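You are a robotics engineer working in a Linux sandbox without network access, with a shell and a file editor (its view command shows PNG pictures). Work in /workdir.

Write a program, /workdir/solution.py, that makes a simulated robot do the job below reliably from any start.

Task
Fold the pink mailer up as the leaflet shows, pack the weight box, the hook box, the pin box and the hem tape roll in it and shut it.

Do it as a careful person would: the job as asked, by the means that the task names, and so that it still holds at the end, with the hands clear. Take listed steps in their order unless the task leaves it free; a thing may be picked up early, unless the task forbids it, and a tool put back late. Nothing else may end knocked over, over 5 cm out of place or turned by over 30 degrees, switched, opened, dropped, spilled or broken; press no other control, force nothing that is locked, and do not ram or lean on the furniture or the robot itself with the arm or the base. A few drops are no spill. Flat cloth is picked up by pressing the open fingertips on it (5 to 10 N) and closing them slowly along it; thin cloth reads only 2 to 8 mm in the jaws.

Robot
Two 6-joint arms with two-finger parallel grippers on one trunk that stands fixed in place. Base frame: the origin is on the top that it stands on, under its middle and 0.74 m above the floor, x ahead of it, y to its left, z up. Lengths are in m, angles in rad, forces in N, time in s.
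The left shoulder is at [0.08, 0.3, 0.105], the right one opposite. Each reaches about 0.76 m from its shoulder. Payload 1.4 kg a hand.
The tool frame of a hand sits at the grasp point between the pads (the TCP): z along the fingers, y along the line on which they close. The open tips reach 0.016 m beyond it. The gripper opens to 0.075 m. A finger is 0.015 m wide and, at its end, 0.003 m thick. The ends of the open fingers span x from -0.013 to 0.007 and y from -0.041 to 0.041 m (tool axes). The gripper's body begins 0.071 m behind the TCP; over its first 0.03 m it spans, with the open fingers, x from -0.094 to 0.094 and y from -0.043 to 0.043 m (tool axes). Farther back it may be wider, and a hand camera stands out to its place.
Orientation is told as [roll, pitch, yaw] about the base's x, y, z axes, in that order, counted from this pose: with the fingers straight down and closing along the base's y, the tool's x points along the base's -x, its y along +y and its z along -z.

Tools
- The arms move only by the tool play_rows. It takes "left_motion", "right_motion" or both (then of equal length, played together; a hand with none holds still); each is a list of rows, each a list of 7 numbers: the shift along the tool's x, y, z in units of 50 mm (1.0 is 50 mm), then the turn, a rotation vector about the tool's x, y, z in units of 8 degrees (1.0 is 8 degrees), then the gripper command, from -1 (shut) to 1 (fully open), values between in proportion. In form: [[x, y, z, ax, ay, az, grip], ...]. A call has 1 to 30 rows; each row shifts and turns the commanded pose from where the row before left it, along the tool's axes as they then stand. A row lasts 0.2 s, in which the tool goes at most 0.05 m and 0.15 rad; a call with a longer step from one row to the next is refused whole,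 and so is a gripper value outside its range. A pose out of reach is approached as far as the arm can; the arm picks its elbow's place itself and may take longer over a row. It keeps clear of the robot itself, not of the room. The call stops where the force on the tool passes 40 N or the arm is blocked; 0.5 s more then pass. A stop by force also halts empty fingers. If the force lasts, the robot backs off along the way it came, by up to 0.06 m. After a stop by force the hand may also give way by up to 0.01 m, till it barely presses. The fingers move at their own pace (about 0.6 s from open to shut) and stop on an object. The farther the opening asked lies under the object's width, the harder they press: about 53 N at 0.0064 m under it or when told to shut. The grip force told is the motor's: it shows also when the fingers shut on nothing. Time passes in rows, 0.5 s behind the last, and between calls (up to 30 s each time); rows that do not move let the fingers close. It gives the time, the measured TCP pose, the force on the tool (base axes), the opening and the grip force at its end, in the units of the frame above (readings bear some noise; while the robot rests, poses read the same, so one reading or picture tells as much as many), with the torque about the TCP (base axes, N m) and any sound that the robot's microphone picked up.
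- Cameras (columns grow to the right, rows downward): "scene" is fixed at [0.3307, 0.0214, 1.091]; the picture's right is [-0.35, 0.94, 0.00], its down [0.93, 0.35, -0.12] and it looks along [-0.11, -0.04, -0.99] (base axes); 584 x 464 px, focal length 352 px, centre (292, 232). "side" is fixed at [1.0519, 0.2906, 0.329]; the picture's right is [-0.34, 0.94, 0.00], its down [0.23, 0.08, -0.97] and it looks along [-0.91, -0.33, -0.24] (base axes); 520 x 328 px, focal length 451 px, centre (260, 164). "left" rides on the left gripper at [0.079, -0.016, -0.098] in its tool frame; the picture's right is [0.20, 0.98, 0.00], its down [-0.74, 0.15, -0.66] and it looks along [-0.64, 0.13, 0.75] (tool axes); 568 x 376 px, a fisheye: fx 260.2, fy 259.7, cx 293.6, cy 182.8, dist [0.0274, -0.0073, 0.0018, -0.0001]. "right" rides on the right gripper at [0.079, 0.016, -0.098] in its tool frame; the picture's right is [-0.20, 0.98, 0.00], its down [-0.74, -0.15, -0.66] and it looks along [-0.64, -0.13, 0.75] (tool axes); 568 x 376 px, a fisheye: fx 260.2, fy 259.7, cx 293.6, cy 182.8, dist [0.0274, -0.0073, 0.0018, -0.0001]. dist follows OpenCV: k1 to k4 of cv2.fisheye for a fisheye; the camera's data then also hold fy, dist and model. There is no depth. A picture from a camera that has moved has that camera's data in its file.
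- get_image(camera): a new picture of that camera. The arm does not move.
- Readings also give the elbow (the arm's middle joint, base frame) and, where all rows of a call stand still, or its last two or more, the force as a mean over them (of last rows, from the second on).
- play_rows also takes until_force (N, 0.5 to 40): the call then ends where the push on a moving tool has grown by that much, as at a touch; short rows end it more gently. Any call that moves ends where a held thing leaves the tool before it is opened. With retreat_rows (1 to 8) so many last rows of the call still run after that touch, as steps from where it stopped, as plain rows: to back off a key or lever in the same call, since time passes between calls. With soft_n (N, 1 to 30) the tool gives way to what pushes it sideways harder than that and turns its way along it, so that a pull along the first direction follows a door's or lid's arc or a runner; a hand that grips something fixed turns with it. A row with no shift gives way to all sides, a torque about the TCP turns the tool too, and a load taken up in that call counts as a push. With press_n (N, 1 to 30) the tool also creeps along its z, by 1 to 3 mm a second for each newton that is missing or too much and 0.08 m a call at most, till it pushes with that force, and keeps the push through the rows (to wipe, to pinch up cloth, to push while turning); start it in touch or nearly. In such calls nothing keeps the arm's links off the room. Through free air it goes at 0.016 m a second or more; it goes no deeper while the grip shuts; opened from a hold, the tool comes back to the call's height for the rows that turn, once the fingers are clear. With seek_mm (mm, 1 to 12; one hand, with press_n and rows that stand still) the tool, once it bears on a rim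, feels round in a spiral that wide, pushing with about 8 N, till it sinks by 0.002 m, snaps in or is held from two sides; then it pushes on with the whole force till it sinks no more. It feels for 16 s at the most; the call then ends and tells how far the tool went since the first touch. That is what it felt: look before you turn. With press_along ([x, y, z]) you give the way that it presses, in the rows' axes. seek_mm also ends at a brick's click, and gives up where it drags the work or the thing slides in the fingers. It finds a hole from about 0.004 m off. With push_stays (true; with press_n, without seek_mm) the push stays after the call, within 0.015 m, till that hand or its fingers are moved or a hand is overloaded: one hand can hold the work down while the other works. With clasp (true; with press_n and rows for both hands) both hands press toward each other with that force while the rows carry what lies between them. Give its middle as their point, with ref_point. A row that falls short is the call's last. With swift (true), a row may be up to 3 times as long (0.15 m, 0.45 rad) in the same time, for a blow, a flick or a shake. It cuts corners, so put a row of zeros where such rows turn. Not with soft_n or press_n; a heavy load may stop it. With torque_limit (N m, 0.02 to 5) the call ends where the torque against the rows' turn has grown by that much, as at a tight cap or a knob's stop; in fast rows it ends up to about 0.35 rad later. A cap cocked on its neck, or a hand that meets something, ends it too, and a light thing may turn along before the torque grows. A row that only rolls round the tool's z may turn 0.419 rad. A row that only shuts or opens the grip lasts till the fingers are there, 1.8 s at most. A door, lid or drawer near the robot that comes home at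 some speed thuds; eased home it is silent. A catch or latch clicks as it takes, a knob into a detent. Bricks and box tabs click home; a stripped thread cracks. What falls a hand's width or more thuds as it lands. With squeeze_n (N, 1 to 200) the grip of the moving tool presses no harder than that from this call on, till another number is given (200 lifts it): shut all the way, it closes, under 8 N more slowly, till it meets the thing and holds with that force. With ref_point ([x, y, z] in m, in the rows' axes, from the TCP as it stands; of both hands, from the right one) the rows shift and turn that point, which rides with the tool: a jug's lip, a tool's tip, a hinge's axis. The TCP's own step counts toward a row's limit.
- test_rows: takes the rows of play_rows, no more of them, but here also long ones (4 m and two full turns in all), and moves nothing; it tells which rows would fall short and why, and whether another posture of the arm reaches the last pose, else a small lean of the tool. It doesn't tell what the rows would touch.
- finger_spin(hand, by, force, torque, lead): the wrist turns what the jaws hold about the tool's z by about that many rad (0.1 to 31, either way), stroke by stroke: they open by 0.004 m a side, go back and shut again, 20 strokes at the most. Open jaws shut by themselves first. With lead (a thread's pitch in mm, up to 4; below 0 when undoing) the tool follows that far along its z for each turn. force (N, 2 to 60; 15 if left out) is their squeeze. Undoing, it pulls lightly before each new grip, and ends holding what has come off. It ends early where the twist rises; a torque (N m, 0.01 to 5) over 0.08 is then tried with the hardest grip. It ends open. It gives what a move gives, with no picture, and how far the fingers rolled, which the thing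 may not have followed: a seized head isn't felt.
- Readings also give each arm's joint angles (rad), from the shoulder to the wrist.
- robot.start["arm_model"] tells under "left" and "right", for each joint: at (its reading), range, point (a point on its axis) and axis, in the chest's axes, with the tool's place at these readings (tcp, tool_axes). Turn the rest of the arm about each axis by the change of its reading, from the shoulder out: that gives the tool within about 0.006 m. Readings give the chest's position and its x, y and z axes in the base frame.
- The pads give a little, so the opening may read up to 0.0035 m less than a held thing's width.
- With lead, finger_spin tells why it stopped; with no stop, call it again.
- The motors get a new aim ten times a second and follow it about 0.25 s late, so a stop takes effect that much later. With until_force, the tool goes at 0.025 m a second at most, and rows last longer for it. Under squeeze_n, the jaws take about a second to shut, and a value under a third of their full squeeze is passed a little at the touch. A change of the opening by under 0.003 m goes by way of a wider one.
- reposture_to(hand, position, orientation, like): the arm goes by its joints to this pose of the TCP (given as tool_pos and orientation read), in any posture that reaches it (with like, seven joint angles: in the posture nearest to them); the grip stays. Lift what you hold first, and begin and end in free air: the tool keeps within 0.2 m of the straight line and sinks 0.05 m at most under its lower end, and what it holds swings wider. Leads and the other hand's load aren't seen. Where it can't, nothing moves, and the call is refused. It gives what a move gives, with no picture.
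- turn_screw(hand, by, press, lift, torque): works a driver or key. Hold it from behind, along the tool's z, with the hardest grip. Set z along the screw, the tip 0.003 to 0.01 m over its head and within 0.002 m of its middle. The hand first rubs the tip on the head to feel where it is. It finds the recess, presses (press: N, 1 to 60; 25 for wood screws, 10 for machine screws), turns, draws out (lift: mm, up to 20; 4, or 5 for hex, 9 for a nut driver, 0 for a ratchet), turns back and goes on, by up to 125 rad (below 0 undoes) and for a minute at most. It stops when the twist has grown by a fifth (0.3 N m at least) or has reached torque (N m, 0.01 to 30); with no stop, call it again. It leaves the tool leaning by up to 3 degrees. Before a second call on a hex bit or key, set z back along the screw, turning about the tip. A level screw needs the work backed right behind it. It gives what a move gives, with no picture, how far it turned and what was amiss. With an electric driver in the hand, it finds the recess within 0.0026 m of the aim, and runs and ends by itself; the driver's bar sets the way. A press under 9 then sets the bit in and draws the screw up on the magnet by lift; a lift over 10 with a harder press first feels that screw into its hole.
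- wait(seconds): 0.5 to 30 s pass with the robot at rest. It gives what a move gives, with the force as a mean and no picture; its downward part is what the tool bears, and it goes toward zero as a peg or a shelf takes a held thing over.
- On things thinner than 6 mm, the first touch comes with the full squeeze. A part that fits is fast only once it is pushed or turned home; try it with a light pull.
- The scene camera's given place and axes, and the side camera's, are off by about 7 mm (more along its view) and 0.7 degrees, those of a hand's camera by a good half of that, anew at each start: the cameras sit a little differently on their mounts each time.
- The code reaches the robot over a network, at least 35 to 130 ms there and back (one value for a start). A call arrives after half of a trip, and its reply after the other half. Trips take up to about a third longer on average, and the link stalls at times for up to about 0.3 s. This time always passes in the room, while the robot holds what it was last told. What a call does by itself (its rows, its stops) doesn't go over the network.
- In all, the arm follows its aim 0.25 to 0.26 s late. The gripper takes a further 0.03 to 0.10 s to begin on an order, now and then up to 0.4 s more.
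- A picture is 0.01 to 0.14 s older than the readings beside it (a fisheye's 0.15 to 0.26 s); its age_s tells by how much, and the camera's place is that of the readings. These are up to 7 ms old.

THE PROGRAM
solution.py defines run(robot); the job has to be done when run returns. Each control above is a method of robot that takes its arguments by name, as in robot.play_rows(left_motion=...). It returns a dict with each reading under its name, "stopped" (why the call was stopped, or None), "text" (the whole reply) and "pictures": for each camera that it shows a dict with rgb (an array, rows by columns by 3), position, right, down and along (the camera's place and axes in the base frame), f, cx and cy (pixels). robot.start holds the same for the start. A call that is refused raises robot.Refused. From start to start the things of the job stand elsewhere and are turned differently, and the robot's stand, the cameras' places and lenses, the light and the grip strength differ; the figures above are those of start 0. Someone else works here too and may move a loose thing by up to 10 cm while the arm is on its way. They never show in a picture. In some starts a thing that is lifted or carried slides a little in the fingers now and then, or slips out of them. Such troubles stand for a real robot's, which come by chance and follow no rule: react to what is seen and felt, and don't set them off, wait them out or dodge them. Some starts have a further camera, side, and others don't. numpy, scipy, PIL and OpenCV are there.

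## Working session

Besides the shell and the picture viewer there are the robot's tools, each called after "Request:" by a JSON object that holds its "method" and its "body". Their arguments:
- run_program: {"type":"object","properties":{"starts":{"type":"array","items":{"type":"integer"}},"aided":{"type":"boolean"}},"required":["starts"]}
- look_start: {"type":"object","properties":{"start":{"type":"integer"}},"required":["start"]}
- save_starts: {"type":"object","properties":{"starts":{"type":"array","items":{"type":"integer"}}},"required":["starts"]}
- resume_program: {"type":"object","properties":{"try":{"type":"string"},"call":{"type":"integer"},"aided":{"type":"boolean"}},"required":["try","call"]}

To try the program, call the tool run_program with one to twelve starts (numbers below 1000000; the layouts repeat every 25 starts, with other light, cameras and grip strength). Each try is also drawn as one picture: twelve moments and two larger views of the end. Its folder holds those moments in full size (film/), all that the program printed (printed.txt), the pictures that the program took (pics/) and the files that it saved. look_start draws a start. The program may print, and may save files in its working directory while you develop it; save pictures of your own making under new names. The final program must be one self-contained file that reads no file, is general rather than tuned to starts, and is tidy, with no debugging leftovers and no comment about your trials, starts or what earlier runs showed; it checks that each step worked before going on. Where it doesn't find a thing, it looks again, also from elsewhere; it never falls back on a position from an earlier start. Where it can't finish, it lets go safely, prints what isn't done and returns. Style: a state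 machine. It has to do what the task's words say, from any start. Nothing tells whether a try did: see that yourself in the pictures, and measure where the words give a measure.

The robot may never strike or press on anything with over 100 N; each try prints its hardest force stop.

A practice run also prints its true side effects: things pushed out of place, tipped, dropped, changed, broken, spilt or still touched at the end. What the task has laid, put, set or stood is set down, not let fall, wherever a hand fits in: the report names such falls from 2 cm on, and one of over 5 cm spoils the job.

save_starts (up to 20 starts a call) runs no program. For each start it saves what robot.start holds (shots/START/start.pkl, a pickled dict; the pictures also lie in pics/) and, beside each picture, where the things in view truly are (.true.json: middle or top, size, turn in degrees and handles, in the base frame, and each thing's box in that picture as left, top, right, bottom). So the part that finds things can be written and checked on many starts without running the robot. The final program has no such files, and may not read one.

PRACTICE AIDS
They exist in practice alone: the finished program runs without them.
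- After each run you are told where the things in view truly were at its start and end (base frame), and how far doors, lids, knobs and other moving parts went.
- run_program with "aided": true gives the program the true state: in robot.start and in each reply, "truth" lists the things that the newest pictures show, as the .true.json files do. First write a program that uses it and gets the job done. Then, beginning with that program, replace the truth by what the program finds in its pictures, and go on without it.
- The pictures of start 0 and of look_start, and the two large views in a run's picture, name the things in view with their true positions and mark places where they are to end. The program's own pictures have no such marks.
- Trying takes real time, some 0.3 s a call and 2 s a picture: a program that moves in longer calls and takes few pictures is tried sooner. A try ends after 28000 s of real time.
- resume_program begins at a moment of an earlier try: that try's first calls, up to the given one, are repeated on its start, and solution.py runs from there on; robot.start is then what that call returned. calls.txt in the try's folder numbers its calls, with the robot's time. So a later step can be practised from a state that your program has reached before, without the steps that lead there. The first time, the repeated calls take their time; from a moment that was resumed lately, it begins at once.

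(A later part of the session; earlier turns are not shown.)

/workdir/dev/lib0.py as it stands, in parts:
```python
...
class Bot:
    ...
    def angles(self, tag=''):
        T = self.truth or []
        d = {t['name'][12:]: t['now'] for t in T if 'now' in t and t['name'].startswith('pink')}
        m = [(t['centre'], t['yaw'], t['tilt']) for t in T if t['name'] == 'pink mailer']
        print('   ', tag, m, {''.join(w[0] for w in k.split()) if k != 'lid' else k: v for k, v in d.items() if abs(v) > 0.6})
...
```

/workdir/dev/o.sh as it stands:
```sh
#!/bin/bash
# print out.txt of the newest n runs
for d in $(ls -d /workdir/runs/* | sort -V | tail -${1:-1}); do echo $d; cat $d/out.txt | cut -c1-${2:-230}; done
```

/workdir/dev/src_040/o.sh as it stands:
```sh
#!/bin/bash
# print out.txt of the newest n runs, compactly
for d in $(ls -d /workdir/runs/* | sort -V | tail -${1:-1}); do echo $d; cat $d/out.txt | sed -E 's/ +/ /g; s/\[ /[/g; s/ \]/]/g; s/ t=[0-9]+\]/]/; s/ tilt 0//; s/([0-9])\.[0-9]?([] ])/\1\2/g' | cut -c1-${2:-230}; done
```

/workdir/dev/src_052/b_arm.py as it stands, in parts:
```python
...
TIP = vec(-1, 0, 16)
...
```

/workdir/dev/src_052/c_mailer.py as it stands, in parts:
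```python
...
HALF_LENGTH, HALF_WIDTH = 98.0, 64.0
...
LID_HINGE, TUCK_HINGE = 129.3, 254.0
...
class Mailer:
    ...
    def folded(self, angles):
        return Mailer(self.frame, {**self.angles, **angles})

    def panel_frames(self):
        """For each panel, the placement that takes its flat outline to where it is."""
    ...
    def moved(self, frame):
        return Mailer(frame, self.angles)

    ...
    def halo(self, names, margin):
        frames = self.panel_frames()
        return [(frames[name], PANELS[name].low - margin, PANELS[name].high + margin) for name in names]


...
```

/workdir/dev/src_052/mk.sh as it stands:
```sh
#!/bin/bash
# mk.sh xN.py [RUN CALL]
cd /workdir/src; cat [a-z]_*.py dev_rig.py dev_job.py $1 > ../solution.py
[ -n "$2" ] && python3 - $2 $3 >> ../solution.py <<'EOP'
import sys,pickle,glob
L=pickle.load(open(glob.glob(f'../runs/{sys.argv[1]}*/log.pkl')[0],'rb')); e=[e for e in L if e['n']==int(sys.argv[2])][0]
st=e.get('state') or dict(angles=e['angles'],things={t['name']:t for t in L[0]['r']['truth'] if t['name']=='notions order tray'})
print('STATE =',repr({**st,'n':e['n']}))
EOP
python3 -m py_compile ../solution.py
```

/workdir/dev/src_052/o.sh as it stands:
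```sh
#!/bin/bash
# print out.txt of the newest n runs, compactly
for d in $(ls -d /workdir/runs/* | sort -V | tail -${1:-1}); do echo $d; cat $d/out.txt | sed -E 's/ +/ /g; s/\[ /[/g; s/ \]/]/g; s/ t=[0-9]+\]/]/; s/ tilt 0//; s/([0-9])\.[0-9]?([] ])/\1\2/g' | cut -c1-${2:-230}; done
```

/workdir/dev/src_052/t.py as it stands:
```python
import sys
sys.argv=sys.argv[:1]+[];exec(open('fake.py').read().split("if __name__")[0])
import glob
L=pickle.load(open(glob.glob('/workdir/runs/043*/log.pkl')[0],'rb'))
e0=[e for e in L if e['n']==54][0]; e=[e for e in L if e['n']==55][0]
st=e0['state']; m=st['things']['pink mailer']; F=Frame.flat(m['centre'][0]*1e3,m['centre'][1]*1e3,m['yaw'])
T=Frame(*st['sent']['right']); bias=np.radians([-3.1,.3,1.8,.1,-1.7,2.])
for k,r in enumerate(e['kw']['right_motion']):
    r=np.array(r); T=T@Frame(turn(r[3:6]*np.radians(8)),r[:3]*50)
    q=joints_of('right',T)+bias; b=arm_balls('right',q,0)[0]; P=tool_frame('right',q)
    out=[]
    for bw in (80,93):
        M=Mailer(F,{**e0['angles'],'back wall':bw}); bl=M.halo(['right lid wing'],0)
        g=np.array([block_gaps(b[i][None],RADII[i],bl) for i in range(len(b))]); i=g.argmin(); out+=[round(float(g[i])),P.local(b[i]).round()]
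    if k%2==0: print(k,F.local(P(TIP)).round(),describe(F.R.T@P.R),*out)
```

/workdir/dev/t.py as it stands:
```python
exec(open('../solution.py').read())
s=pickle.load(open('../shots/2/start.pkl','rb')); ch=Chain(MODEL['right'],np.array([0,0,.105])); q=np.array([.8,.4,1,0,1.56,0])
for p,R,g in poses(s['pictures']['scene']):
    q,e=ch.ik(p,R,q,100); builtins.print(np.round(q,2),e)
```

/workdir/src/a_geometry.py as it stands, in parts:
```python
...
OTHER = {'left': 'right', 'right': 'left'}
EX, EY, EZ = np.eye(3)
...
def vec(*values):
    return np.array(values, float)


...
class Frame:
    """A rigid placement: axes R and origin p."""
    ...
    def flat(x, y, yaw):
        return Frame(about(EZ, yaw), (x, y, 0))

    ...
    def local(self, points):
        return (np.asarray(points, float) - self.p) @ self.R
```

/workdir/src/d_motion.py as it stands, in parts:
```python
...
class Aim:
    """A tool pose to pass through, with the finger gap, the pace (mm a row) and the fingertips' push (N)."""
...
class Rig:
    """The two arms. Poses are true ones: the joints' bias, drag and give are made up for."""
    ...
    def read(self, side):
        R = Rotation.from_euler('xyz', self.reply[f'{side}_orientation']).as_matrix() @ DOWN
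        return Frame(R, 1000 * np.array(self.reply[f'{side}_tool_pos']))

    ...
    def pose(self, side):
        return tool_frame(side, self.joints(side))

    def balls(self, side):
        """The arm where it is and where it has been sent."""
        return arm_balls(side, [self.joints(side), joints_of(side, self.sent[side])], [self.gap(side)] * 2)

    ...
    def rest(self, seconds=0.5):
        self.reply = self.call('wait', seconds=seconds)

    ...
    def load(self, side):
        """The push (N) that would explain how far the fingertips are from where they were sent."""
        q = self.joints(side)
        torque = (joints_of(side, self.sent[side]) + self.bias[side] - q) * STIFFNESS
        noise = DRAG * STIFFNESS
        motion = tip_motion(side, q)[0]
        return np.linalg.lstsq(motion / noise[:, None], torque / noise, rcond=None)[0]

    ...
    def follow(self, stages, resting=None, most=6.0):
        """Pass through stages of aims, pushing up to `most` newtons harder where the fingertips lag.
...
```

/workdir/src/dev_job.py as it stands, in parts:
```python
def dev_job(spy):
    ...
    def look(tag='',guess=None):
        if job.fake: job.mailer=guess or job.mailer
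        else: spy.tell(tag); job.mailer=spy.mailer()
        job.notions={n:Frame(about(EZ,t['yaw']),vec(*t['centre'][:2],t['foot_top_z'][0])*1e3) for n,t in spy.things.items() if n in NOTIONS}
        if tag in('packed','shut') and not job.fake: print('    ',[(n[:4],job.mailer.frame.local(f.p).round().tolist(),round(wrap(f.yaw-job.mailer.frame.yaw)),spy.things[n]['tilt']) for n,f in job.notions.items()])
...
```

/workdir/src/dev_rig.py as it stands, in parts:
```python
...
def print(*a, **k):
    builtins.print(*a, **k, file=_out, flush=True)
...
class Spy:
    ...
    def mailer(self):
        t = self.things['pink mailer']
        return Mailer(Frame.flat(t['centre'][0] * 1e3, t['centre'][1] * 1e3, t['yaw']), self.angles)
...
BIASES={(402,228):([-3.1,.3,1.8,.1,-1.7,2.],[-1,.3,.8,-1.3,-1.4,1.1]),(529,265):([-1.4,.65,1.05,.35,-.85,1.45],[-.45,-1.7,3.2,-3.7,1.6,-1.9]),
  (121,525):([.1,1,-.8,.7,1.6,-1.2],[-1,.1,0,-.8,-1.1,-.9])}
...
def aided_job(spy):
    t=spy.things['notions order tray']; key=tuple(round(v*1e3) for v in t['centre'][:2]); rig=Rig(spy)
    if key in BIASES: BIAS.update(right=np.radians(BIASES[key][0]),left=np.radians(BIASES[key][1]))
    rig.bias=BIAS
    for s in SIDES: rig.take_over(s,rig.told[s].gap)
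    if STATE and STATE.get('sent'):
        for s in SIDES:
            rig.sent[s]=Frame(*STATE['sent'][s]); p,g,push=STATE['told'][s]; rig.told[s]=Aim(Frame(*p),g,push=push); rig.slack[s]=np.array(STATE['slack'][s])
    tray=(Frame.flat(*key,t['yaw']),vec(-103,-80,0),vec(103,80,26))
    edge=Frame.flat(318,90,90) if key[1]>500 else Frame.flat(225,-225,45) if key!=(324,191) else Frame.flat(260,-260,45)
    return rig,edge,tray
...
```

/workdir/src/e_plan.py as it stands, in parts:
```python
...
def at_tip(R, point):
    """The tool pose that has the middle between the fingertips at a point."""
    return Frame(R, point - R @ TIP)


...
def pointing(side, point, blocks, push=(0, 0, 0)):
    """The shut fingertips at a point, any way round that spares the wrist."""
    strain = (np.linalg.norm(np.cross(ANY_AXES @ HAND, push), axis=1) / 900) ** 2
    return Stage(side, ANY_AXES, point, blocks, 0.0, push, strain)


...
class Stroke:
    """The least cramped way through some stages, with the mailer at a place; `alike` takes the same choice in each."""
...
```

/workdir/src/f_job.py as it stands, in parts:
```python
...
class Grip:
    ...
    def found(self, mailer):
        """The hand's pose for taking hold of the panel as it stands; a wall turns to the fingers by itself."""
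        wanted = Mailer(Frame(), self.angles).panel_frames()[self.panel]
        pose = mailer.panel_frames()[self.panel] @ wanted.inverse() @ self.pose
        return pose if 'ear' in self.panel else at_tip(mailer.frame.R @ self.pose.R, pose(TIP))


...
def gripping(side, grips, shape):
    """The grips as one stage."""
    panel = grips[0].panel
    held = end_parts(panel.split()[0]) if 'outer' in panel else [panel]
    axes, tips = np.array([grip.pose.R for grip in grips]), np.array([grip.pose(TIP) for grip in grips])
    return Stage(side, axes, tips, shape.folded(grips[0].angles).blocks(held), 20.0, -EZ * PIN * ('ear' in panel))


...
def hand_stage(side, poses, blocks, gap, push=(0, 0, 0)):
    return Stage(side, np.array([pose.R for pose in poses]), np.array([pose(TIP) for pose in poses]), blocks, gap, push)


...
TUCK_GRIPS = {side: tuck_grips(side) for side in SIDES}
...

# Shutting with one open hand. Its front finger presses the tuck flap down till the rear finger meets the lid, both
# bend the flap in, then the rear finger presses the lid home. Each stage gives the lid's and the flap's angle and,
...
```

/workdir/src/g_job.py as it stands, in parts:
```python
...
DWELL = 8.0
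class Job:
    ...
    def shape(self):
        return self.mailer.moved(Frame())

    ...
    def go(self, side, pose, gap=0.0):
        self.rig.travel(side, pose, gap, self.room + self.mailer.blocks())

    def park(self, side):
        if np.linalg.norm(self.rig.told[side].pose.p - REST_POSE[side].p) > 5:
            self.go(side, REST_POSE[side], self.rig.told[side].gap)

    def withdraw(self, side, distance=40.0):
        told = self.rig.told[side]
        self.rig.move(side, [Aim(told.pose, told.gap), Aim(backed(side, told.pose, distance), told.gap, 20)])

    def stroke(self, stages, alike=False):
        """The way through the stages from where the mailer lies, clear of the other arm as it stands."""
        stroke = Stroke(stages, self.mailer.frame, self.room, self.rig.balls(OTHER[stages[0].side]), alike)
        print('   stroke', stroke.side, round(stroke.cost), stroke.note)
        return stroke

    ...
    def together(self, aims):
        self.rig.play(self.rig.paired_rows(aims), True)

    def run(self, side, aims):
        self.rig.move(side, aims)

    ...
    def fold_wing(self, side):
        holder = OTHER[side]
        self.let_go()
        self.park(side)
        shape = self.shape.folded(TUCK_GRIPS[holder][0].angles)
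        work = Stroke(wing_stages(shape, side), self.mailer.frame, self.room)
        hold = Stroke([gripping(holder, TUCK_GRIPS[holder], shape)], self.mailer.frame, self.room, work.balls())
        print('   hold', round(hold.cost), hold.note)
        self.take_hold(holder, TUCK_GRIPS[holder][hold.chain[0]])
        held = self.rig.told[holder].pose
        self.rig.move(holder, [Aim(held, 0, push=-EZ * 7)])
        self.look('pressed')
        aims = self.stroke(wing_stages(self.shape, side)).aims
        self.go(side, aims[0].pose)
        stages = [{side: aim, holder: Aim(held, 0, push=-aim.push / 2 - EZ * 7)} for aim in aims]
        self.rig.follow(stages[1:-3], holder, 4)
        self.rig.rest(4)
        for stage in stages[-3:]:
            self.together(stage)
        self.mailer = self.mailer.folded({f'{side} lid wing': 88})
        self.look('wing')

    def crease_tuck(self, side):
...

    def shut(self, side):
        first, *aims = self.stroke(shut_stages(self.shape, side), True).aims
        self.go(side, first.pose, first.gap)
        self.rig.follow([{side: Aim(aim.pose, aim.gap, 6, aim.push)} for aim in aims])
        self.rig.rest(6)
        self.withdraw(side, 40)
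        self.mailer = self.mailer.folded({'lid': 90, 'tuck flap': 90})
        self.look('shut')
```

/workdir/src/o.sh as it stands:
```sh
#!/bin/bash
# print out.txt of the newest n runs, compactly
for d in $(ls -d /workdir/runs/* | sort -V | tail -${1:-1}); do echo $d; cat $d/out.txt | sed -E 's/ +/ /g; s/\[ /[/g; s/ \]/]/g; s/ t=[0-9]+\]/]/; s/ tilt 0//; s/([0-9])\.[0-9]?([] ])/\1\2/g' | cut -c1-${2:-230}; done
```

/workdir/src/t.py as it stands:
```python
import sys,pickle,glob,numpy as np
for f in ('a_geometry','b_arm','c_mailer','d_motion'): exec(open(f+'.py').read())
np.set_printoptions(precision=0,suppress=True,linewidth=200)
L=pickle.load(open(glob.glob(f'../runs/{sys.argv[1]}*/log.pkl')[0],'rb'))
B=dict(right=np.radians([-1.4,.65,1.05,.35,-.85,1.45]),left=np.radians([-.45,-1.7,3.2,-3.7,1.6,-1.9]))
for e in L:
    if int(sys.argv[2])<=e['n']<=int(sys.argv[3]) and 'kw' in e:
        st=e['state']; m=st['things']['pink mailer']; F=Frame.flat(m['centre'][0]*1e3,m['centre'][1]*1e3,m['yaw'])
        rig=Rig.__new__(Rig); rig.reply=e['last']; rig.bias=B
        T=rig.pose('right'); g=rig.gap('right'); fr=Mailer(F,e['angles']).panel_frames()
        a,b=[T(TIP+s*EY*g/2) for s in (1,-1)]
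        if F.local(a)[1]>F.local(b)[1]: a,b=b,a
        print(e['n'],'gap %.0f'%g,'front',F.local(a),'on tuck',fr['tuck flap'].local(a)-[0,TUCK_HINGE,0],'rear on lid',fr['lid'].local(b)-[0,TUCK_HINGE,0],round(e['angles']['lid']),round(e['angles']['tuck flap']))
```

```bash
cd /workdir/src
python3 - <<'E'
s=open('f_job.py').read()
i=s.index('# Shutting with one open hand')
s=s[:i]+'''# The lid's and the tuck flap's angles while one fingertip bears the flap down and then bends it in.
LOWERING = [(30, 76), (45, 80)]
TUCKING = [(49, 96), (53, 110), (57, 118), (64, 118), (72, 114)]


def shut_stages(shape, side):
    """Stages that lower the lid by its tuck flap, lead the flap in behind the front wall and leave it there."""
    def on_flap(lid, tuck, depth, force=None):
        state = shape.folded({'lid': lid, 'tuck flap': tuck})
        frame = state.panel_frames()['tuck flap']
        push = frame.R[:, 2] * force * min(tuck - 52, 55) if force else np.zeros(3)
        return pointing(side, frame(vec(0, TUCK_HINGE + 35, depth)), state.blocks(['front wall']), push)

    lid, tuck = shape.angles['lid'], shape.angles['tuck flap']
    stops = [(lid + 3, 72)] + [stop for stop in LOWERING if stop[0] > lid + 8] + TUCKING
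    return ([on_flap(lid, tuck, -26)] + [on_flap(*stop, -4, 0.07) for stop in stops]
            + [on_flap(72, 100, -6), pointing(side, vec(0, -88, 100), shape.folded({'lid': 66, 'tuck flap': 102}).blocks())])


def backstop_stages(shape, side):
    """Stages that set the fingertips behind the back wall."""
    blocks = [block for lid in (38, 72) for block in shape.folded({'lid': lid}).blocks()]
    return [pointing(side, vec(0, HALF_WIDTH + away, 48), blocks, -EY * force) for away, force in ((30, 0), (6, 4))]


def lid_stages(shape, side):
    """Stages that press the lid home."""
    def on_lid(lid, depth, force):
        state = shape.folded({'lid': lid, 'tuck flap': 90})
        frame = state.panel_frames()['lid']
        return pointing(side, frame(vec(0, TUCK_HINGE - 20, depth)), state.blocks(), frame.R[:, 2] * force)

    return [on_lid(*stop) for stop in ((66, -25, 0), (73, -3, 2), (82, -3, 4), (90, -2, 8))]
'''
s=s.replace("""        return pose if 'ear' in self.panel else at_tip(mailer.frame.R @ self.pose.R, pose(TIP))""","""        return at_tip(mailer.frame.R @ self.pose.R, pose(TIP)) if 'wall' in self.panel else pose""")
open('f_job.py','w').write(s)
s=open('g_job.py').read()
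i=s.index('    def shut(self, side):')
s=s[:i]+'''    def shut(self, side):
        """One hand leads the tuck flap in while the other keeps the box from sliding away; then the lid is pressed."""
        holder = OTHER[side]
        work = self.stroke(shut_stages(self.shape, side))
        first, *aims = work.aims
        lowering, tucking, leaving = aims[:-len(TUCKING) - 2], aims[-len(TUCKING) - 2:-2], aims[-2:]
        self.go(side, first.pose)
        self.run(side, lowering)
        self.mailer = self.mailer.folded(dict(zip(('lid', 'tuck flap'), LOWERING[-1])))
        self.look('lowered')
        hold = Stroke(backstop_stages(self.shape, holder), self.mailer.frame, self.room, work.balls(slice(len(lowering), None)))
        print('   backstop', round(hold.cost), hold.note)
        near, behind = hold.aims
        self.go(holder, near.pose)
        self.run(holder, [Aim(behind.pose, 0, 6)])
        self.rig.follow([{side: Aim(aim.pose, 0, 5, aim.push), holder: Aim(behind.pose, 0, 5, -aim.push * [0.7, 0.7, 0])}
                         for aim in tucking])
        self.together({side: leaving[0], holder: Aim(behind.pose, 0)})
        self.together({side: leaving[1], holder: near})
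        self.mailer = self.mailer.folded({'lid': 72, 'tuck flap': 100})
        self.look('tucked')
        self.park(holder)

    def press_lid(self, side):
        first, *aims = self.stroke(lid_stages(self.shape, side)).aims
        self.go(side, first.pose)
        self.run(side, [Aim(aim.pose, 0, 5, aim.push) for aim in aims])
        self.rig.rest(DWELL)
        self.withdraw(side, 40)
        self.mailer = self.mailer.folded({'lid': 90, 'tuck flap': 90})
        self.look('shut')
'''
open('g_job.py','w').write(s)
E
cat > x5.py <<'E'
def main(spy):
    job=dev_job(spy); job.look(); job.run=job.slow
    job.fold_wing('right'); job.fold_wing('left')
    job.crease_tuck('right'); job.shut('right'); job.press_lid('right')
    job.park('right'); job.park('left'); job.rig.rest(20); job.look('shut')
E
./mk.sh x5.py 055_start4 178; OMP_NUM_THREADS=1 python3 fake.py 055_start4:178 | cut -c1-260
```

```text
   hold 0 0 45>-89 c91
   FAKE: out of reach left [-0.48, 0.65, 0.44, 1.42, 0.85, 0.87]
   FAKE: out of reach left [-0.42, 0.69, 0.44, 1.4, 0.87, 0.93]
   FAKE: out of reach left [-0.41, 0.7, 0.44, 1.4, 0.88, 0.94]
   FAKE: out of reach left [-0.46, 0.83, 0.42, 1.43, 0.85, 0.87]
   FAKE: out of reach left [-0.48, 0.87, 0.42, 1.43, 0.85, 0.84]
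   FAKE: out of reach left [-0.49, 0.9, 0.41, 1.43, 0.87, 0.81]
   FAKE: out of reach left [-0.49, 0.9, 0.41, 1.43, 0.87, 0.81]
   FAKE: out of reach left [-0.49, 0.9, 0.41, 1.43, 0.87, 0.81]
   FAKE: out of reach left [-0.49, 0.9, 0.41, 1.43, 0.87, 0.81]
   FAKE: out of reach left [-0.49, 0.9, 0.41, 1.43, 0.87, 0.81]
   FAKE: out of reach left [-0.5, 0.87, 0.42, 1.43, 0.84, 0.8]
   FAKE: out of reach left [-0.52, 0.85, 0.41, 1.43, 0.81, 0.79]
   FAKE: out of reach left [-0.53, 0.83, 0.41, 1.43, 0.79, 0.78]
   gap 0.0
   stroke right 5 0 1 0 0 0 0 0 1 0 0 0 60>91 c67 | 60>91 c114 | 60>91 c67
   hold 0 0 60>91 c-90
   gap 0.0
   stroke left 6 0 2 0 0 0 0 0 1 0 0 0 60>-89 c-89 | 60>-89 c-130 | 60>-89 c-89
   stroke right 5 1 0 0 0 0 0 0 2 2 0 45>96 c-94 | 47>77 c-75 | 55>61 c-59 | 69>50 c-48 | 86>46 c-44 | 89>46 c-44
   stroke right 3 0 0 0 0 0 0 0 0 0 0 0 48>1 c-89 | 36>1 c-89
   backstop 2 0 1 36>-111 c-142 | 48>-125 c-107
   stroke right 1 0 0 0 0 24>30 c-162 | 12>30 c-161
055_start4:178 robot time 627 cpu 6.8
```

```bash
cd /workdir/src; python3 - <<'E'
s=open('g_job.py').read()
s=s.replace("""        hold = Stroke([gripping(holder, TUCK_GRIPS[holder], shape)], self.mailer.frame, self.room, work.balls())
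""","""        finding = hand_stage(holder, [grip.found(self.shape) for grip in TUCK_GRIPS[holder]], [], 20.0)
        hold = Stroke([finding, gripping(holder, TUCK_GRIPS[holder], shape)], self.mailer.frame, self.room, work.balls(), True)
""")
open('g_job.py','w').write(s)
E
./mk.sh x5.py 055_start4 178; OMP_NUM_THREADS=1 python3 fake.py 055_start4:178 | cut -c1-260
```

```text
   hold 18 0 17 63>-101 c125 | 60>-89 c92
   gap 0.0
   stroke right 5 0 1 0 0 0 0 0 1 0 0 0 60>91 c67 | 60>91 c114 | 60>91 c67
   hold 0 0 0 45>91 c-89
   gap 0.0
   stroke left 6 0 2 0 0 0 0 0 1 0 0 0 60>-89 c-89 | 60>-89 c-130 | 60>-89 c-89
   stroke right 5 1 0 0 0 0 0 0 2 2 0 45>96 c-94 | 47>77 c-75 | 55>61 c-59 | 69>50 c-48 | 86>46 c-44 | 89>46 c-44
   stroke right 3 0 0 0 0 0 0 0 0 0 0 0 48>1 c-89 | 36>1 c-89
   backstop 2 0 1 36>-111 c-142 | 48>-125 c-107
   stroke right 1 0 0 0 0 24>30 c-162 | 12>30 c-161
055_start4:178 robot time 626 cpu 5.6
```

Request:
{"method": "resume_program", "body": {"try": "055_start4", "call": 178, "aided": true}}

```text
start 4: the program ran to its end; ended at 645 s after 84 calls; force stops 0; side effects: none; picture: runs/060_start4/film.png
truly, at the start (base frame, m): pink mailer middle [0.233, 0.035, 0.002], turned 45.0 degrees; weight box middle [0.544, 0.328, 0.014], turned -137.0 degrees; pink mailer inside top [0.231, 0.038, 0.003], turned 45.0 degrees; hook box middle [0.465, 0.264, 0.015], turned -144.0 degrees; pin box middle [0.593, 0.267, 0.014], turned -139.0 degrees; hem tape roll middle [0.514, 0.202, 0.015], turned -141.0 degrees; pink mailer right inner wall middle [0.376, 0.178, 0.002], turned to 0.0 degrees (shut 90.0, open 0.0); notions order tray middle [0.529, 0.265, 0.005], turned -141.0 degrees; pink mailer right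 wall top middle [0.351, 0.153, 0.002], turned to 0.0 degrees (shut 90.0, open 0.0); pink mailer right back ear middle [0.253, 0.19, 0.002], turned to 0.0 degrees (shut 90.0, open 0.0); pink mailer right outer wall middle [0.326, 0.128, 0.002], turned to 0.0 degrees (shut 90.0, open 0.0); pink mailer right lid wing middle [0.176, 0.25, 0.002], turned to 0.0 degrees (shut 90.0, open 0.0); pink mailer right front ear middle [0.388, 0.055, 0.002], turned to -0.0 degrees (shut 90.0, open 0.0); pink mailer left front ear middle [0.213, -0.119, 0.002], turned to -0.0 degrees (shut 90.0, open 0.0); pink mailer front wall middle [0.301, -0.033, 0.002], turned to 0.0 degrees (shut 90.0, open 0.0); pink mailer back wall middle [0.165, 0.104, 0.002], turned to -0.0 degrees (shut 90.0, open 0.0)
truly, at the end (base frame, m): pink mailer middle [0.358, 0.03, 0.002], turned -79.0 degrees; weight box middle [0.373, 0.082, 0.012], turned 113.0 degrees; pink mailer inside top [0.362, 0.03, 0.003], turned -79.0 degrees; hook box middle [0.394, -0.002, 0.013], turned 103.0 degrees; pin box middle [0.334, 0.06, 0.012], turned -67.0 degrees; hem tape roll middle [0.347, -0.013, 0.022], turned -78.0 degrees; pink mailer left lid wing middle [0.341, 0.116, 0.088], turned to 88.1 degrees (shut 90.0, open 0.0); pink mailer left wall top middle [0.34, 0.123, 0.067], turned to 89.6 degrees (shut 90.0, open 0.0); pink mailer left outer wall middle [0.339, 0.126, 0.034], turned to 89.6 degrees (shut 90.0, open 0.0); pink mailer left inner wall middle [0.34, 0.119, 0.035], turned to 89.7 degrees (shut 90.0, open 0.0); pink mailer left front ear middle [0.306, 0.116, 0.032], turned to 89.6 degrees (shut 90.0, open 0.0); notions order tray middle [0.529, 0.266, 0.005], turned -141.0 degrees; pink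 mailer right wall top middle [0.376, -0.064, 0.067], turned to 88.7 degrees (shut 90.0, open 0.0); pink mailer right lid wing middle [0.374, -0.055, 0.088], turned to 92.3 degrees (shut 90.0, open 0.0); pink mailer right front ear middle [0.342, -0.07, 0.032], turned to 89.6 degrees (shut 90.0, open 0.0); pink mailer right outer wall middle [0.377, -0.067, 0.034], turned to 89.6 degrees (shut 90.0, open 0.0)
truly, parts that move: pink mailer right inner wall turns from 90 (shut) to 0 (open) degrees: 0 at the start, 0 to 90.7 on the way, 90.7 at the end; pink mailer right wall top turns from 90 (shut) to 0 (open) degrees: 0 at the start, 0 to 89.1 on the way, 88.7 at the end; pink mailer right back ear turns from 90 (shut) to 0 (open) degrees: 0 at the start, 0 to 0 on the way, 0 at the end; pink mailer right outer wall turns from 90 (shut) to 0 (open) degrees: 0 at the start, 0 to 89.6 on the way, 89.6 at the end; pink mailer right lid wing turns from 90 (shut) to 0 (open) degrees: 0 at the start, 0 to 160.1 on the way, 92.3 at the end; pink mailer right front ear turns from 90 (shut) to 0 (open) degrees: -0 at the start, -0 to 89.6 on the way, 89.6 at the end; pink mailer left front ear turns from 90 (shut) to 0 (open) degrees: -0 at the start, -0 to 89.6 on the way, 89.6 at the end; pink mailer front wall turns from 90 (shut) to 0 (open) degrees: 0 at the start, 0 to 91.2 on the way, 91.2 at the end
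```

```bash
cd /workdir/src; ./o.sh 1 200 | sed -E 's/ (lfe|lbe|low|lwt|liw|rfe|rbe|row|rwt|riw|bw)=[0-9]+//g; s/, /,/g' | grep -E -A100 'creased' ;  ./o.sh 1 200 | grep -E 'gap [0-9.]+$|wing|gripped'| cut -c1-150
```

```text
 [232] creased [289,18,2] -89 fw=86 lid=9 tf=52 llw=82 rlw=92
 stroke right 4 0 0 0 0 0 0 0 0 0 0 0 48>1 c-72 | 36>1 c-69 | 24>1 c-66
 [234] 0 err [-0 -0 0] load [-0 -0 -0] |1.4| [289,18,2] -89 fw=86 lid=20 tf=61 llw=82 rlw=92
 [235] 1 err [0 3 6] load [0 -1 -2] |1.7| [289,18,2] -89 fw=86 lid=34 tf=67 llw=86 rlw=92
 [236] 2 err [-0 4 5] load [0 0 -3] |2.0| [289,18,2] -89 fw=86 lid=51 tf=68 llw=88 rlw=92
 [236] lowered [289,18,2] -89 fw=86 lid=51 tf=68 llw=88 rlw=92
 backstop 2 1 0 60>-119 c94
 [238] 0 err [-0 -0 -3] load [0 0 0] |0.0| [289,18,2] -89 fw=86 lid=52 tf=68 llw=88 rlw=92
 [239] r lag [-2 0 -3] x [0 0 0] ff [-0 2 -1] l lag [-0 0 3] x [0 0 0] ff [0 -1 0] [292,16,2] -88 fw=86 lid=59 tf=76 llw=88 rlw=92
 [240] r lag [-5 4 -2] x [-0 0 -1] ff [0 3 -1] l lag [-0 -2 1] x [-0 0 0] ff [0 -2 0] [295,15,2] -86 fw=86 lid=65 tf=81 llw=88 rlw=92
 [241] r lag [-5 5 2] x [-1 2 -2] ff [-0 3 -1] l lag [-0 -2 1] x [-0 -0 1] ff [-0 -2 0] [296,15,2] -86 fw=86 lid=68 tf=83 llw=88 rlw=92
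 [242] r lag [-2 2 3] x [-1 3 -2] ff [0 3 -1] l lag [0 -5 1] x [-0 -0 1] ff [-0 -2 0] [299,17,2] -87 fw=86 lid=68 tf=83 llw=88 rlw=92
 [243] r lag [0 2 2] x [-2 4 -2] ff [0 3 -0] l lag [0 -9 0] x [-0 -1 1] ff [-0 -2 0] [304,19,2] -89 fw=86 lid=72 tf=83 llw=89 rlw=92
 [244] r lag [1 1 2] x [-2 4 -2] ff [0 3 -0] l lag [1 -10 0] x [-0 -2 1] ff [-0 -2 0] [304,20,2] -89 fw=86 lid=73 tf=83 llw=89 rlw=92
 [245] r lag [1 1 1] x [-2 4 -1] ff [0 3 -0] l lag [1 -9 0] x [-0 -3 1] ff [0 -2 0] [304,20,2] -89 fw=86 lid=73 tf=83 llw=89 rlw=92
 [246] r lag [1 1 -4] x [-1 4 -1] ff [0 3 0] l lag [0 -9 0] x [0 -5 1] ff [-0 -2 0] [304,20,2] -89 fw=86 lid=76 tf=78 llw=89 rlw=92
 [247] r lag [1 1 -2] x [-1 5 -2] ff [-0 3 0] l lag [0 -9 0] x [0 -5 0] ff [0 -2 0] [304,20,2] -89 fw=86 lid=77 tf=76 llw=89 rlw=92
 [248] r lag [1 2 -1] x [-1 5 -2] ff [-0 3 0] l lag [0 -9 0] x [0 -5 0] ff [0 -2 0] [304,20,2] -89 fw=86 lid=78 tf=75 llw=89 rlw=92
 [249] r lag [1 0 -3] x [-1 5 -3] ff [-0 3 0] l lag [0 -9 0] x [1 -5 0] ff [-0 -2 0] [304,20,2] -89 fw=91 lid=84 tf=70 llw=89 rlw=92
 [250] r lag [1 0 -2] x [-0 4 -3] ff [0 3 0] l lag [0 -8 0] x [1 -5 0] ff [-0 -2 0] [304,20,2] -89 fw=91 lid=84 tf=71 llw=89 rlw=92
 [251] r lag [1 0 -2] x [-0 4 -3] ff [0 3 0] l lag [0 -8 0] x [1 -5 0] ff [-0 -2 0] [304,20,2] -89 fw=91 lid=84 tf=71 llw=89 rlw=92
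 [252] err [-1 1 2] load [0 0 -1] ff [0 0 0] gap 0/0 [304,19,2] -89 fw=91 lid=82 tf=55 llw=89 rlw=92
 [253] err [-0 1 -2] load [-0 -1 2] ff [0 0 0] gap 0/0 [303,19,2] -89 fw=91 lid=67 tf=54 llw=88 rlw=92
 [253] tucked [303,19,2] -89 fw=91 lid=67 tf=54 llw=88 rlw=92
 stroke right 1 0 0 0 0 24>91 c-89
 [256] 0 err [5 -8 -9] load [0 0 1] |2.0| [357,29,2] -79 fw=91 lid=60 tf=63 llw=88 rlw=92
 [257] 1 err [8 -10 -10] load [-0 0 -0] |4.0| [357,29,2] -79 fw=91 lid=62 tf=60 llw=88 rlw=92
 [258] 2 err [17 -13 -19] load [-0 0 -3] |8.0| [357,29,2] -79 fw=91 lid=65 tf=61 llw=88 rlw=92
 [260] shut [358,30,2] -79 fw=91 lid=51 tf=52 llw=88 rlw=92
 [('weig',[-48.0,25.0,3],-168,0),('hook',[38.0,29.0,3],-178,0),('pin ',[-34.0,-18.0,3],12,0),('hem ',[40.0,-19.0,3],1,25)]
 [262] shut [358,30,2] -79 llw=88 rlw=92
 [('weig',[-48.0,25.0,3],-168,0),('hook',[38.0,29.0,3],-178,0),('pin ',[-34.0,-18.0,3],12,0),('hem ',[40.0,-19.0,3],1,25)]
 gap 2.2
 [182] gripped [305, -3, 2] -88 bw=88 low=90 lwt=80 liw=99 rwt=89 riw=90
 [200] wing [299, -2, 2] -89 bw=89 lwt=80 rfe=90 row=90 rwt=89 riw=90 rlw=92
 gap 2.2
 [206] gripped [295, 16, 2] -90 bw=89 lid=-3 low=90 lwt=80 row=90 rwt=89 riw=90 rlw=92
 [219] wing [293, 16, 2] -89 bw=89 lfe=90 low=90 lwt=80 liw=99 llw=82 rwt=89 rlw=92
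```

```bash
cd /workdir/src; python3 t.py 060 233 256 | cut -d' ' -f1,4- | sed -E 's/rear on lid \[[^]]*\]//'
```

```text
233 front [ 11.  36. 218.] on tuck [ 11.  23. -17.]  9 52
234 front [  8.  13. 188.] on tuck [ 8. 12.  0.]  20 61
235 front [  9. -21. 168.] on tuck [ 9. 18.  1.]  34 67
236 front [  9. -44. 137.] on tuck [ 9. 16.  3.]  51 68
237 front [  9. -45. 136.] on tuck [ 9. 16.  3.]  52 68
238 front [  9. -45. 136.] on tuck [ 9. 16.  3.]  52 68
239 front [ 10. -52. 119.] on tuck [10. 17.  4.]  59 76
240 front [ 10. -55. 106.] on tuck [10. 17.  3.]  65 81
241 front [ 10. -58. 100.] on tuck [10. 17.  2.]  68 83
242 front [ 10. -58.  99.] on tuck [10. 17.  2.]  68 83
243 front [ 10. -60.  91.] on tuck [10. 17.  2.]  72 83
244 front [ 11. -60.  91.] on tuck [11. 16.  2.]  73 83
245 front [ 11. -59.  91.] on tuck [11. 16.  2.]  73 83
246 front [ 11. -63.  83.] on tuck [11. 17.  2.]  76 78
247 front [ 11. -63.  82.] on tuck [11. 17.  2.]  77 76
248 front [ 11. -64.  80.] on tuck [11. 17.  2.]  78 75
249 front [ 11. -66.  66.] on tuck [11. 17.  2.]  84 70
250 front [ 11. -67.  66.] on tuck [11. 17.  1.]  84 71
251 front [ 11. -67.  65.] on tuck [11. 17.  1.]  84 71
252 front [ 11. -76.  68.] on tuck [11. 25.  1.]  82 55
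253 front [ 11. -98.  88.] on tuck [11. 56.  2.]  67 54
254 front [ 10. -98.  89.] on tuck [10. 56.  2.]  66 54
255 front [  8. -80. 127.] on tuck [ 8. 65.  8.]  44 66
256 front [   6. -100.   84.] on tuck [ 6. 73. 11.]  60 63
```

```bash
cd /workdir/src; python3 - <<'E'
s=open('dev_rig.py').read()
s=s.replace("""    if key in BIASES:""","""    key=next((k for k in BIASES if np.hypot(k[0]-key[0],k[1]-key[1])<8),key); print('bias',key in BIASES)
    if key in BIASES:""")
open('dev_rig.py','w').write(s)
E
./mk.sh x5.py 055_start4 178; OMP_NUM_THREADS=1 python3 fake.py 055_start4:178 | cut -c1-200
```

```text
bias True
   hold 18 0 17 63>-101 c125 | 60>-89 c92
   gap 0.0
   stroke right 5 0 1 0 0 0 0 0 1 0 0 0 60>91 c67 | 60>91 c114 | 60>91 c67
   hold 0 0 0 45>91 c-89
   gap 0.0
   stroke left 6 0 2 0 0 0 0 0 1 0 0 0 60>-89 c-89 | 60>-89 c-130 | 60>-89 c-89
   stroke right 5 1 0 0 0 0 0 0 2 2 0 45>96 c-94 | 47>77 c-75 | 55>61 c-59 | 69>50 c-48 | 86>46 c-44 | 89>46 c-44
   stroke right 3 0 0 0 0 0 0 0 0 0 0 0 48>1 c-89 | 36>1 c-89
   backstop 2 0 1 36>-111 c-142 | 48>-125 c-107
   stroke right 1 0 0 0 0 24>30 c-162 | 12>30 c-161
055_start4:178 robot time 626 cpu 4.1
```

Request:
{"method": "resume_program", "body": {"try": "055_start4", "call": 178, "aided": true}}

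```text
start 4: the program ran to its end; ended at 638 s after 85 calls; force stops 0; side effects: none; picture: runs/061_start4/film.png
truly, at the start (base frame, m): pink mailer middle [0.233, 0.035, 0.002], turned 45.0 degrees; weight box middle [0.544, 0.328, 0.014], turned -137.0 degrees; pink mailer inside top [0.231, 0.038, 0.003], turned 45.0 degrees; hook box middle [0.465, 0.264, 0.015], turned -144.0 degrees; pin box middle [0.593, 0.267, 0.014], turned -139.0 degrees; hem tape roll middle [0.514, 0.202, 0.015], turned -141.0 degrees; pink mailer right inner wall middle [0.376, 0.178, 0.002], turned to 0.0 degrees (shut 90.0, open 0.0); notions order tray middle [0.529, 0.265, 0.005], turned -141.0 degrees; pink mailer right wall top middle [0.351, 0.153, 0.002], turned to 0.0 degrees (shut 90.0, open 0.0); pink mailer right back ear middle [0.253, 0.19, 0.002], turned to 0.0 degrees (shut 90.0, open 0.0); pink mailer right outer wall middle [0.326, 0.128, 0.002], turned to 0.0 degrees (shut 90.0, open 0.0); pink mailer right lid wing middle [0.176, 0.25, 0.002], turned to 0.0 degrees (shut 90.0, open 0.0); pink mailer right front ear middle [0.388, 0.055, 0.002], turned to -0.0 degrees (shut 90.0, open 0.0); pink mailer left front ear middle [0.213, -0.119, 0.002], turned to -0.0 degrees (shut 90.0, open 0.0); pink mailer front wall middle [0.301, -0.033, 0.002], turned to 0.0 degrees (shut 90.0, open 0.0); pink mailer back wall middle [0.165, 0.104, 0.002], turned to -0.0 degrees (shut 90.0, open 0.0)
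truly, at the end (base frame, m): pink mailer middle [0.326, -0.003, 0.002], turned -81.0 degrees; weight box middle [0.343, 0.048, 0.012], turned 111.0 degrees; hook box middle [0.358, -0.035, 0.013], turned 99.0 degrees; pin box middle [0.302, 0.03, 0.012], turned -70.0 degrees; hem tape roll middle [0.31, -0.043, 0.022], turned -81.0 degrees; pink mailer right wall top middle [0.341, -0.097, 0.067], turned to 89.0 degrees (shut 90.0, open 0.0); pink mailer right lid wing middle [0.339, -0.087, 0.084], turned to 94.8 degrees (shut 90.0, open 0.0); pink mailer right front ear middle [0.305, -0.103, 0.034], turned to 89.5 degrees (shut 90.0, open 0.0); pink mailer right outer wall middle [0.342, -0.101, 0.034], turned to 89.6 degrees (shut 90.0, open 0.0); pink mailer left wall top middle [0.311, 0.091, 0.067], turned to 80.5 degrees (shut 90.0, open 0.0); pink mailer right inner wall middle [0.341, -0.094, 0.035], turned to 90.4 degrees (shut 90.0, open 0.0); pink mailer left lid wing middle [0.312, 0.082, 0.084], turned to 91.7 degrees (shut 90.0, open 0.0); pink mailer left back ear middle [0.347, 0.096, 0.033], turned to 89.6 degrees (shut 90.0, open 0.0); pink mailer left outer wall middle [0.311, 0.094, 0.034], turned to 89.6 degrees (shut 90.0, open 0.0); pink mailer left inner wall middle [0.312, 0.087, 0.036], turned to 98.8 degrees (shut 90.0, open 0.0); pink mailer left front ear middle [0.275, 0.085, 0.034], turned to 89.6 degrees (shut 90.0, open 0.0)
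truly, parts that move: pink mailer right inner wall turns from 90 (shut) to 0 (open) degrees: 0 at the start, 0 to 90.4 on the way, 90.4 at the end; pink mailer right wall top turns from 90 (shut) to 0 (open) degrees: 0 at the start, 0 to 89.1 on the way, 89 at the end; pink mailer right back ear turns from 90 (shut) to 0 (open) degrees: 0 at the start, 0 to 0 on the way, 0 at the end; pink mailer right outer wall turns from 90 (shut) to 0 (open) degrees: 0 at the start, 0 to 89.6 on the way, 89.6 at the end; pink mailer right lid wing turns from 90 (shut) to 0 (open) degrees: 0 at the start, 0 to 164.1 on the way, 94.8 at the end; pink mailer right front ear turns from 90 (shut) to 0 (open) degrees: -0 at the start, -0 to 89.5 on the way, 89.5 at the end; pink mailer left front ear turns from 90 (shut) to 0 (open) degrees: -0 at the start, -0 to 89.6 on the way, 89.6 at the end; pink mailer front wall turns from 90 (shut) to 0 (open) degrees: 0 at the start, 0 to 87.4 on the way, 87.4 at the end
```

```bash
cd /workdir/src; ./o.sh 1 200 | sed -E 's/ (lfe|lbe|low|lwt|liw|rfe|rbe|row|rwt|riw|bw)=[0-9]+//g; s/, /,/g' | grep -E -A100 'creased' ;  ./o.sh 1 200 | grep -E 'gap [0-9.]+$|wing|gripped'| cut -c1-150
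```

```text
 [237] creased [299,-4,2] -86 fw=86 lid=10 tf=51 llw=92 rlw=95
 stroke right 4 0 0 0 0 0 0 0 0 0 0 0 48>21 c-80 | 36>26 c-82
 [239] 0 err [-0 -1 -3] load [0 0 -2] |1.4| [299,-4,2] -86 fw=86 lid=18 tf=54 llw=92 rlw=95
 [240] 1 err [-0 2 0] load [0 -0 -0] |1.7| [299,-4,2] -86 fw=86 lid=34 tf=56 llw=92 rlw=95
 [241] 2 err [-0 3 1] load [-0 -0 -0] |2.0| [299,-4,2] -86 fw=86 lid=47 tf=64 llw=92 rlw=95
 [241] lowered [299,-4,2] -86 fw=86 lid=47 tf=64 llw=92 rlw=95
 backstop 1 0 0 60>-116 c97
 [243] 0 err [-0 -1 -3] load [0 0 0] |0.0| [299,-4,2] -86 fw=86 lid=47 tf=64 llw=92 rlw=95
 [244] r lag [-1 -3 -3] x [0 0 0] ff [-0 2 -1] l lag [0 7 1] x [0 0 0] ff [0 -1 0] [300,-4,2] -86 fw=86 lid=51 tf=81 llw=92 rlw=95
 [245] r lag [-0 -3 -3] x [-0 -0 -0] ff [-0 2 -1] l lag [0 6 1] x [-0 1 0] ff [-0 -1 0] [300,-4,2] -86 fw=86 lid=51 tf=81 llw=92 rlw=95
 [246] r lag [-0 -2 -1] x [-0 -0 -1] ff [-0 2 -1] l lag [-0 4 0] x [-0 1 1] ff [0 -1 0] [300,-4,2] -86 fw=86 lid=52 tf=81 llw=92 rlw=95
 [247] r lag [-1 4 2] x [-0 -1 -1] ff [0 3 -1] l lag [-0 3 0] x [-0 2 1] ff [0 -2 0] [302,-4,2] -85 fw=86 lid=60 tf=87 llw=92 rlw=95
 [248] r lag [-0 2 2] x [-0 -0 -1] ff [0 3 -1] l lag [-1 1 -0] x [-1 2 1] ff [0 -2 0] [304,-3,2] -86 fw=86 lid=60 tf=86 llw=92 rlw=95
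 [249] r lag [2 0 -2] x [-0 -0 -0] ff [-0 3 -0] l lag [-0 -1 -0] x [-1 3 1] ff [-0 -2 0] [308,0,2] -87 fw=86 lid=61 tf=89 llw=92 rlw=95
 [250] r lag [2 -1 -4] x [-0 0 -1] ff [-0 3 0] l lag [-0 -3 -0] x [-1 2 1] ff [-0 -2 0] [310,0,2] -87 fw=86 lid=67 tf=90 llw=92 rlw=95
 [251] r lag [2 -0 -2] x [-0 0 -2] ff [-0 3 0] l lag [-0 -3 -0] x [-1 2 1] ff [-0 -2 0] [310,0,2] -87 fw=86 lid=68 tf=88 llw=92 rlw=95
 [252] r lag [1 -0 -2] x [-0 0 -3] ff [-0 3 0] l lag [-0 -3 -0] x [-1 2 1] ff [0 -2 0] [311,0,2] -86 fw=87 lid=76 tf=80 llw=92 rlw=95
 [253] err [-2 0 0] load [1 -1 2] ff [0 0 0] gap 0/0 [311,0,2] -86 fw=87 lid=78 tf=60 llw=92 rlw=95
 [254] err [-0 -0 -0] load [0 -0 1] ff [0 0 0] gap 0/0 [311,0,2] -86 fw=87 lid=43 tf=51 llw=92 rlw=95
 [254] tucked [311,0,2] -86 fw=87 lid=43 tf=51 llw=92 rlw=95
 stroke right 1 0 0 0 0 24>93 c-111 | 12>93 c-110
 [257] 0 err [3 -9 -1] load [-0 0 -1] |2.0| [322,1,2] -84 fw=87 lid=73 tf=51 llw=92 rlw=95
 [258] 1 err [3 -10 -8] load [-0 0 -0] |4.0| [322,1,2] -84 fw=87 lid=84 tf=51 llw=92 rlw=95
 [259] 2 err [4 -9 -3] load [-0 1 -6] |8.0| [322,1,2] -84 fw=87 lid=89 tf=28 llw=92 rlw=95
 [261] shut [322,1,2] -84 fw=87 lid=70 tf=40 llw=92 rlw=95
 [('weig',[-48.0,24.0,3],-168,0),('hook',[36.0,26.0,3],-180,0),('pin ',[-35.0,-20.0,3],7,27),('hem ',[37.0,-21.0,3],-1,26)]
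 [263] shut [326,-3,2] -81 llw=92 rlw=95
 [('weig',[-48.0,25.0,3],-168,0),('hook',[37.0,27.0,3],-180,0),('pin ',[-36.0,-19.0,3],11,0),('hem ',[37.0,-22.0,3],0,25)]
 gap 2.2
 [182] gripped [305, -3, 2] -88 bw=88 lid=-2 tf=2 lfe=90 low=90 lwt=80 liw=99 rwt=89
 [200] wing [302, -4, 2] -89 bw=89 tf=2 lwt=80 rfe=90 row=90 rwt=89 riw=90 rlw=95
 gap 2.2
 [206] gripped [302, -4, 2] -88 bw=89 low=90 lwt=80 liw=99 rwt=89 riw=90 rlw=95
 [224] wing [300, -5, 2] -87 bw=89 lfe=90 low=90 lwt=80 liw=99 llw=92 rwt=89 rlw=95
```

```bash
cd /workdir/src; python3 t.py 061 238 254 | cut -d' ' -f1,4- | sed -E 's/rear on lid \[[^]]*\]//'; python3 - <<'E'
import pickle,glob,numpy as np
for f in ('a_geometry','b_arm','c_mailer','d_motion'): exec(open(f+'.py').read())
np.set_printoptions(precision=0,suppress=True,linewidth=200)
L=pickle.load(open(glob.glob('../runs/061*/log.pkl')[0],'rb'))
B=dict(right=np.radians([-1.4,.65,1.05,.35,-.85,1.45]),left=np.radians([-.45,-1.7,3.2,-3.7,1.6,-1.9]))
for e in L:
    if 238<=e['n']<=254:
        st=e['state']; m=st['things']['pink mailer']; F=Frame.flat(m['centre'][0]*1e3,m['centre'][1]*1e3,m['yaw'])
        rig=Rig.__new__(Rig); rig.reply=e['last']; rig.bias=B
        print(e['n'],'left tip',F.local(rig.pose('left')(TIP)),'told r',F.local(Frame(*st['told']['right'][0])(TIP)))
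E
```

```text
238 front [  0.  31. 230.] on tuck [  0.  34. -24.]  10 51
239 front [ -1.   6. 196.] on tuck [-1. 26.  1.]  18 54
240 front [ -1. -27. 173.] on tuck [-1. 26.  1.]  34 56
241 front [ -1. -49. 144.] on tuck [-1. 27.  2.]  47 64
242 front [ -1. -49. 144.] on tuck [-1. 26.  2.]  47 64
243 front [ -1. -50. 144.] on tuck [-1. 26.  2.]  47 64
244 front [  1. -49. 130.] on tuck [ 1. 26.  3.]  51 81
245 front [  1. -49. 129.] on tuck [ 1. 26.  2.]  51 81
246 front [  1. -51. 128.] on tuck [ 1. 26.  2.]  52 81
247 front [  1. -56. 110.] on tuck [ 1. 26.  2.]  60 87
248 front [  1. -56. 110.] on tuck [ 1. 26.  2.]  60 86
249 front [  2. -56. 106.] on tuck [ 2. 26.  2.]  61 89
250 front [  1. -60.  93.] on tuck [ 1. 26.  1.]  67 90
251 front [  2. -61.  91.] on tuck [ 2. 26.  1.]  68 88
252 front [  1. -67.  75.] on tuck [ 1. 26.  1.]  76 80
253 front [  0. -77.  75.] on tuck [ 0. 29. -0.]  78 60
254 front [   3. -101.   99.] on tuck [ 3. 85. 58.]  43 51
238 left tip [-300.   57.  137.] told r [ -0.  32. 232.]
239 left tip [-301.   57.  137.] told r [  0.   7. 199.]
240 left tip [-300.   57.  137.] told r [  0. -30. 173.]
241 left tip [-300.   57.  137.] told r [  0. -53. 142.]
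242 left tip [ 0. 94. 50.] told r [  0. -53. 142.]
243 left tip [-1. 68. 44.] told r [  0. -53. 142.]
244 left tip [-0. 62. 46.] told r [ -0. -53. 126.]
245 left tip [-0. 62. 46.] told r [ -0. -53. 126.]
246 left tip [ 0. 65. 47.] told r [ -0. -53. 126.]
247 left tip [ 1. 63. 47.] told r [ -1. -52. 113.]
248 left tip [ 2. 64. 49.] told r [  1. -54. 113.]
249 left tip [ 3. 63. 49.] told r [  4. -56. 103.]
250 left tip [ 3. 62. 49.] told r [  4. -62.  89.]
251 left tip [ 3. 62. 49.] told r [  4. -62.  89.]
252 left tip [ 4. 62. 48.] told r [  3. -67.  73.]
253 left tip [ 4. 62. 48.] told r [  3. -78.  75.]
254 left tip [ 3. 81. 51.] told r [   3. -100.  100.]
```

```bash
cd /workdir/src; python3 - <<'E'
s=open('f_job.py').read()
s=s.replace("""LOWERING = [(30, 76), (45, 80)]
TUCKING = [(49, 96), (53, 110), (57, 118), (64, 118), (72, 114)]""","""LOWERING = [(30, 66), (43, 74)]
TUCKING = [(47, 92), (51, 108), (56, 117), (64, 117), (72, 114)]""")
s=s.replace("""        return pointing(side, frame(vec(0, TUCK_HINGE + 35, depth)), state.blocks(['front wall']), push)
""","""        blocks = state.blocks(['front wall', 'tuck flap']) + state.moved(Frame(p=frame.R[:, 2] * 7)).halo(['tuck flap'], 0)
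        return pointing(side, frame(vec(0, TUCK_HINGE + 38, depth)), blocks, push)
""")
s=s.replace("""    stops = [(lid + 3, 72)] + [stop""","""    stops = [(lid + 1, tuck + 4)] + [stop""")
s=s.replace("""[on_flap(lid, tuck, -26)] + [on_flap(*stop, -4, 0.07) for stop in stops]
            + [on_flap(72, 100, -6),""","""[on_flap(lid, tuck, -22)] + [on_flap(*stop, 2, 0.07) for stop in stops]
            + [on_flap(73, 98, 0),""")
s=s.replace("""    blocks = [block for lid in (38, 72) for block in shape.folded({'lid': lid}).blocks()]
    return [pointing(side, vec(0, HALF_WIDTH + away, 48), blocks, -EY * force) for away, force in ((30, 0), (6, 4))]""",
"""    blocks = [block for lid in (36, 72) for block in shape.folded({'lid': lid}).moved(Frame(p=-EY * 7)).blocks()]
    return [pointing(side, vec(0, HALF_WIDTH + away, 48), blocks, -EY * force) for away, force in ((26, 0), (-1, 4))]""")
open('f_job.py','w').write(s)
E
cat > x6.py <<'E'
def main(spy):
    job=dev_job(spy); job.look(); job.run=job.slow
    job.shut('right'); job.press_lid('right')
    job.park('right'); job.park('left'); job.rig.rest(20); job.look('shut')
E
./mk.sh x6.py 061_start4 237; OMP_NUM_THREADS=1 python3 fake.py 061_start4:237 | cut -c1-200
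```

```text
bias True
   stroke right 3 0 0 0 0 0 0 0 0 0 0 0 48>21 c-80 | 36>26 c-82
   backstop 1 0 0 60>-116 c97
   stroke right 1 0 0 0 0 24>33 c-159 | 12>33 c-158
061_start4:237 robot time 634 cpu 1.3
```

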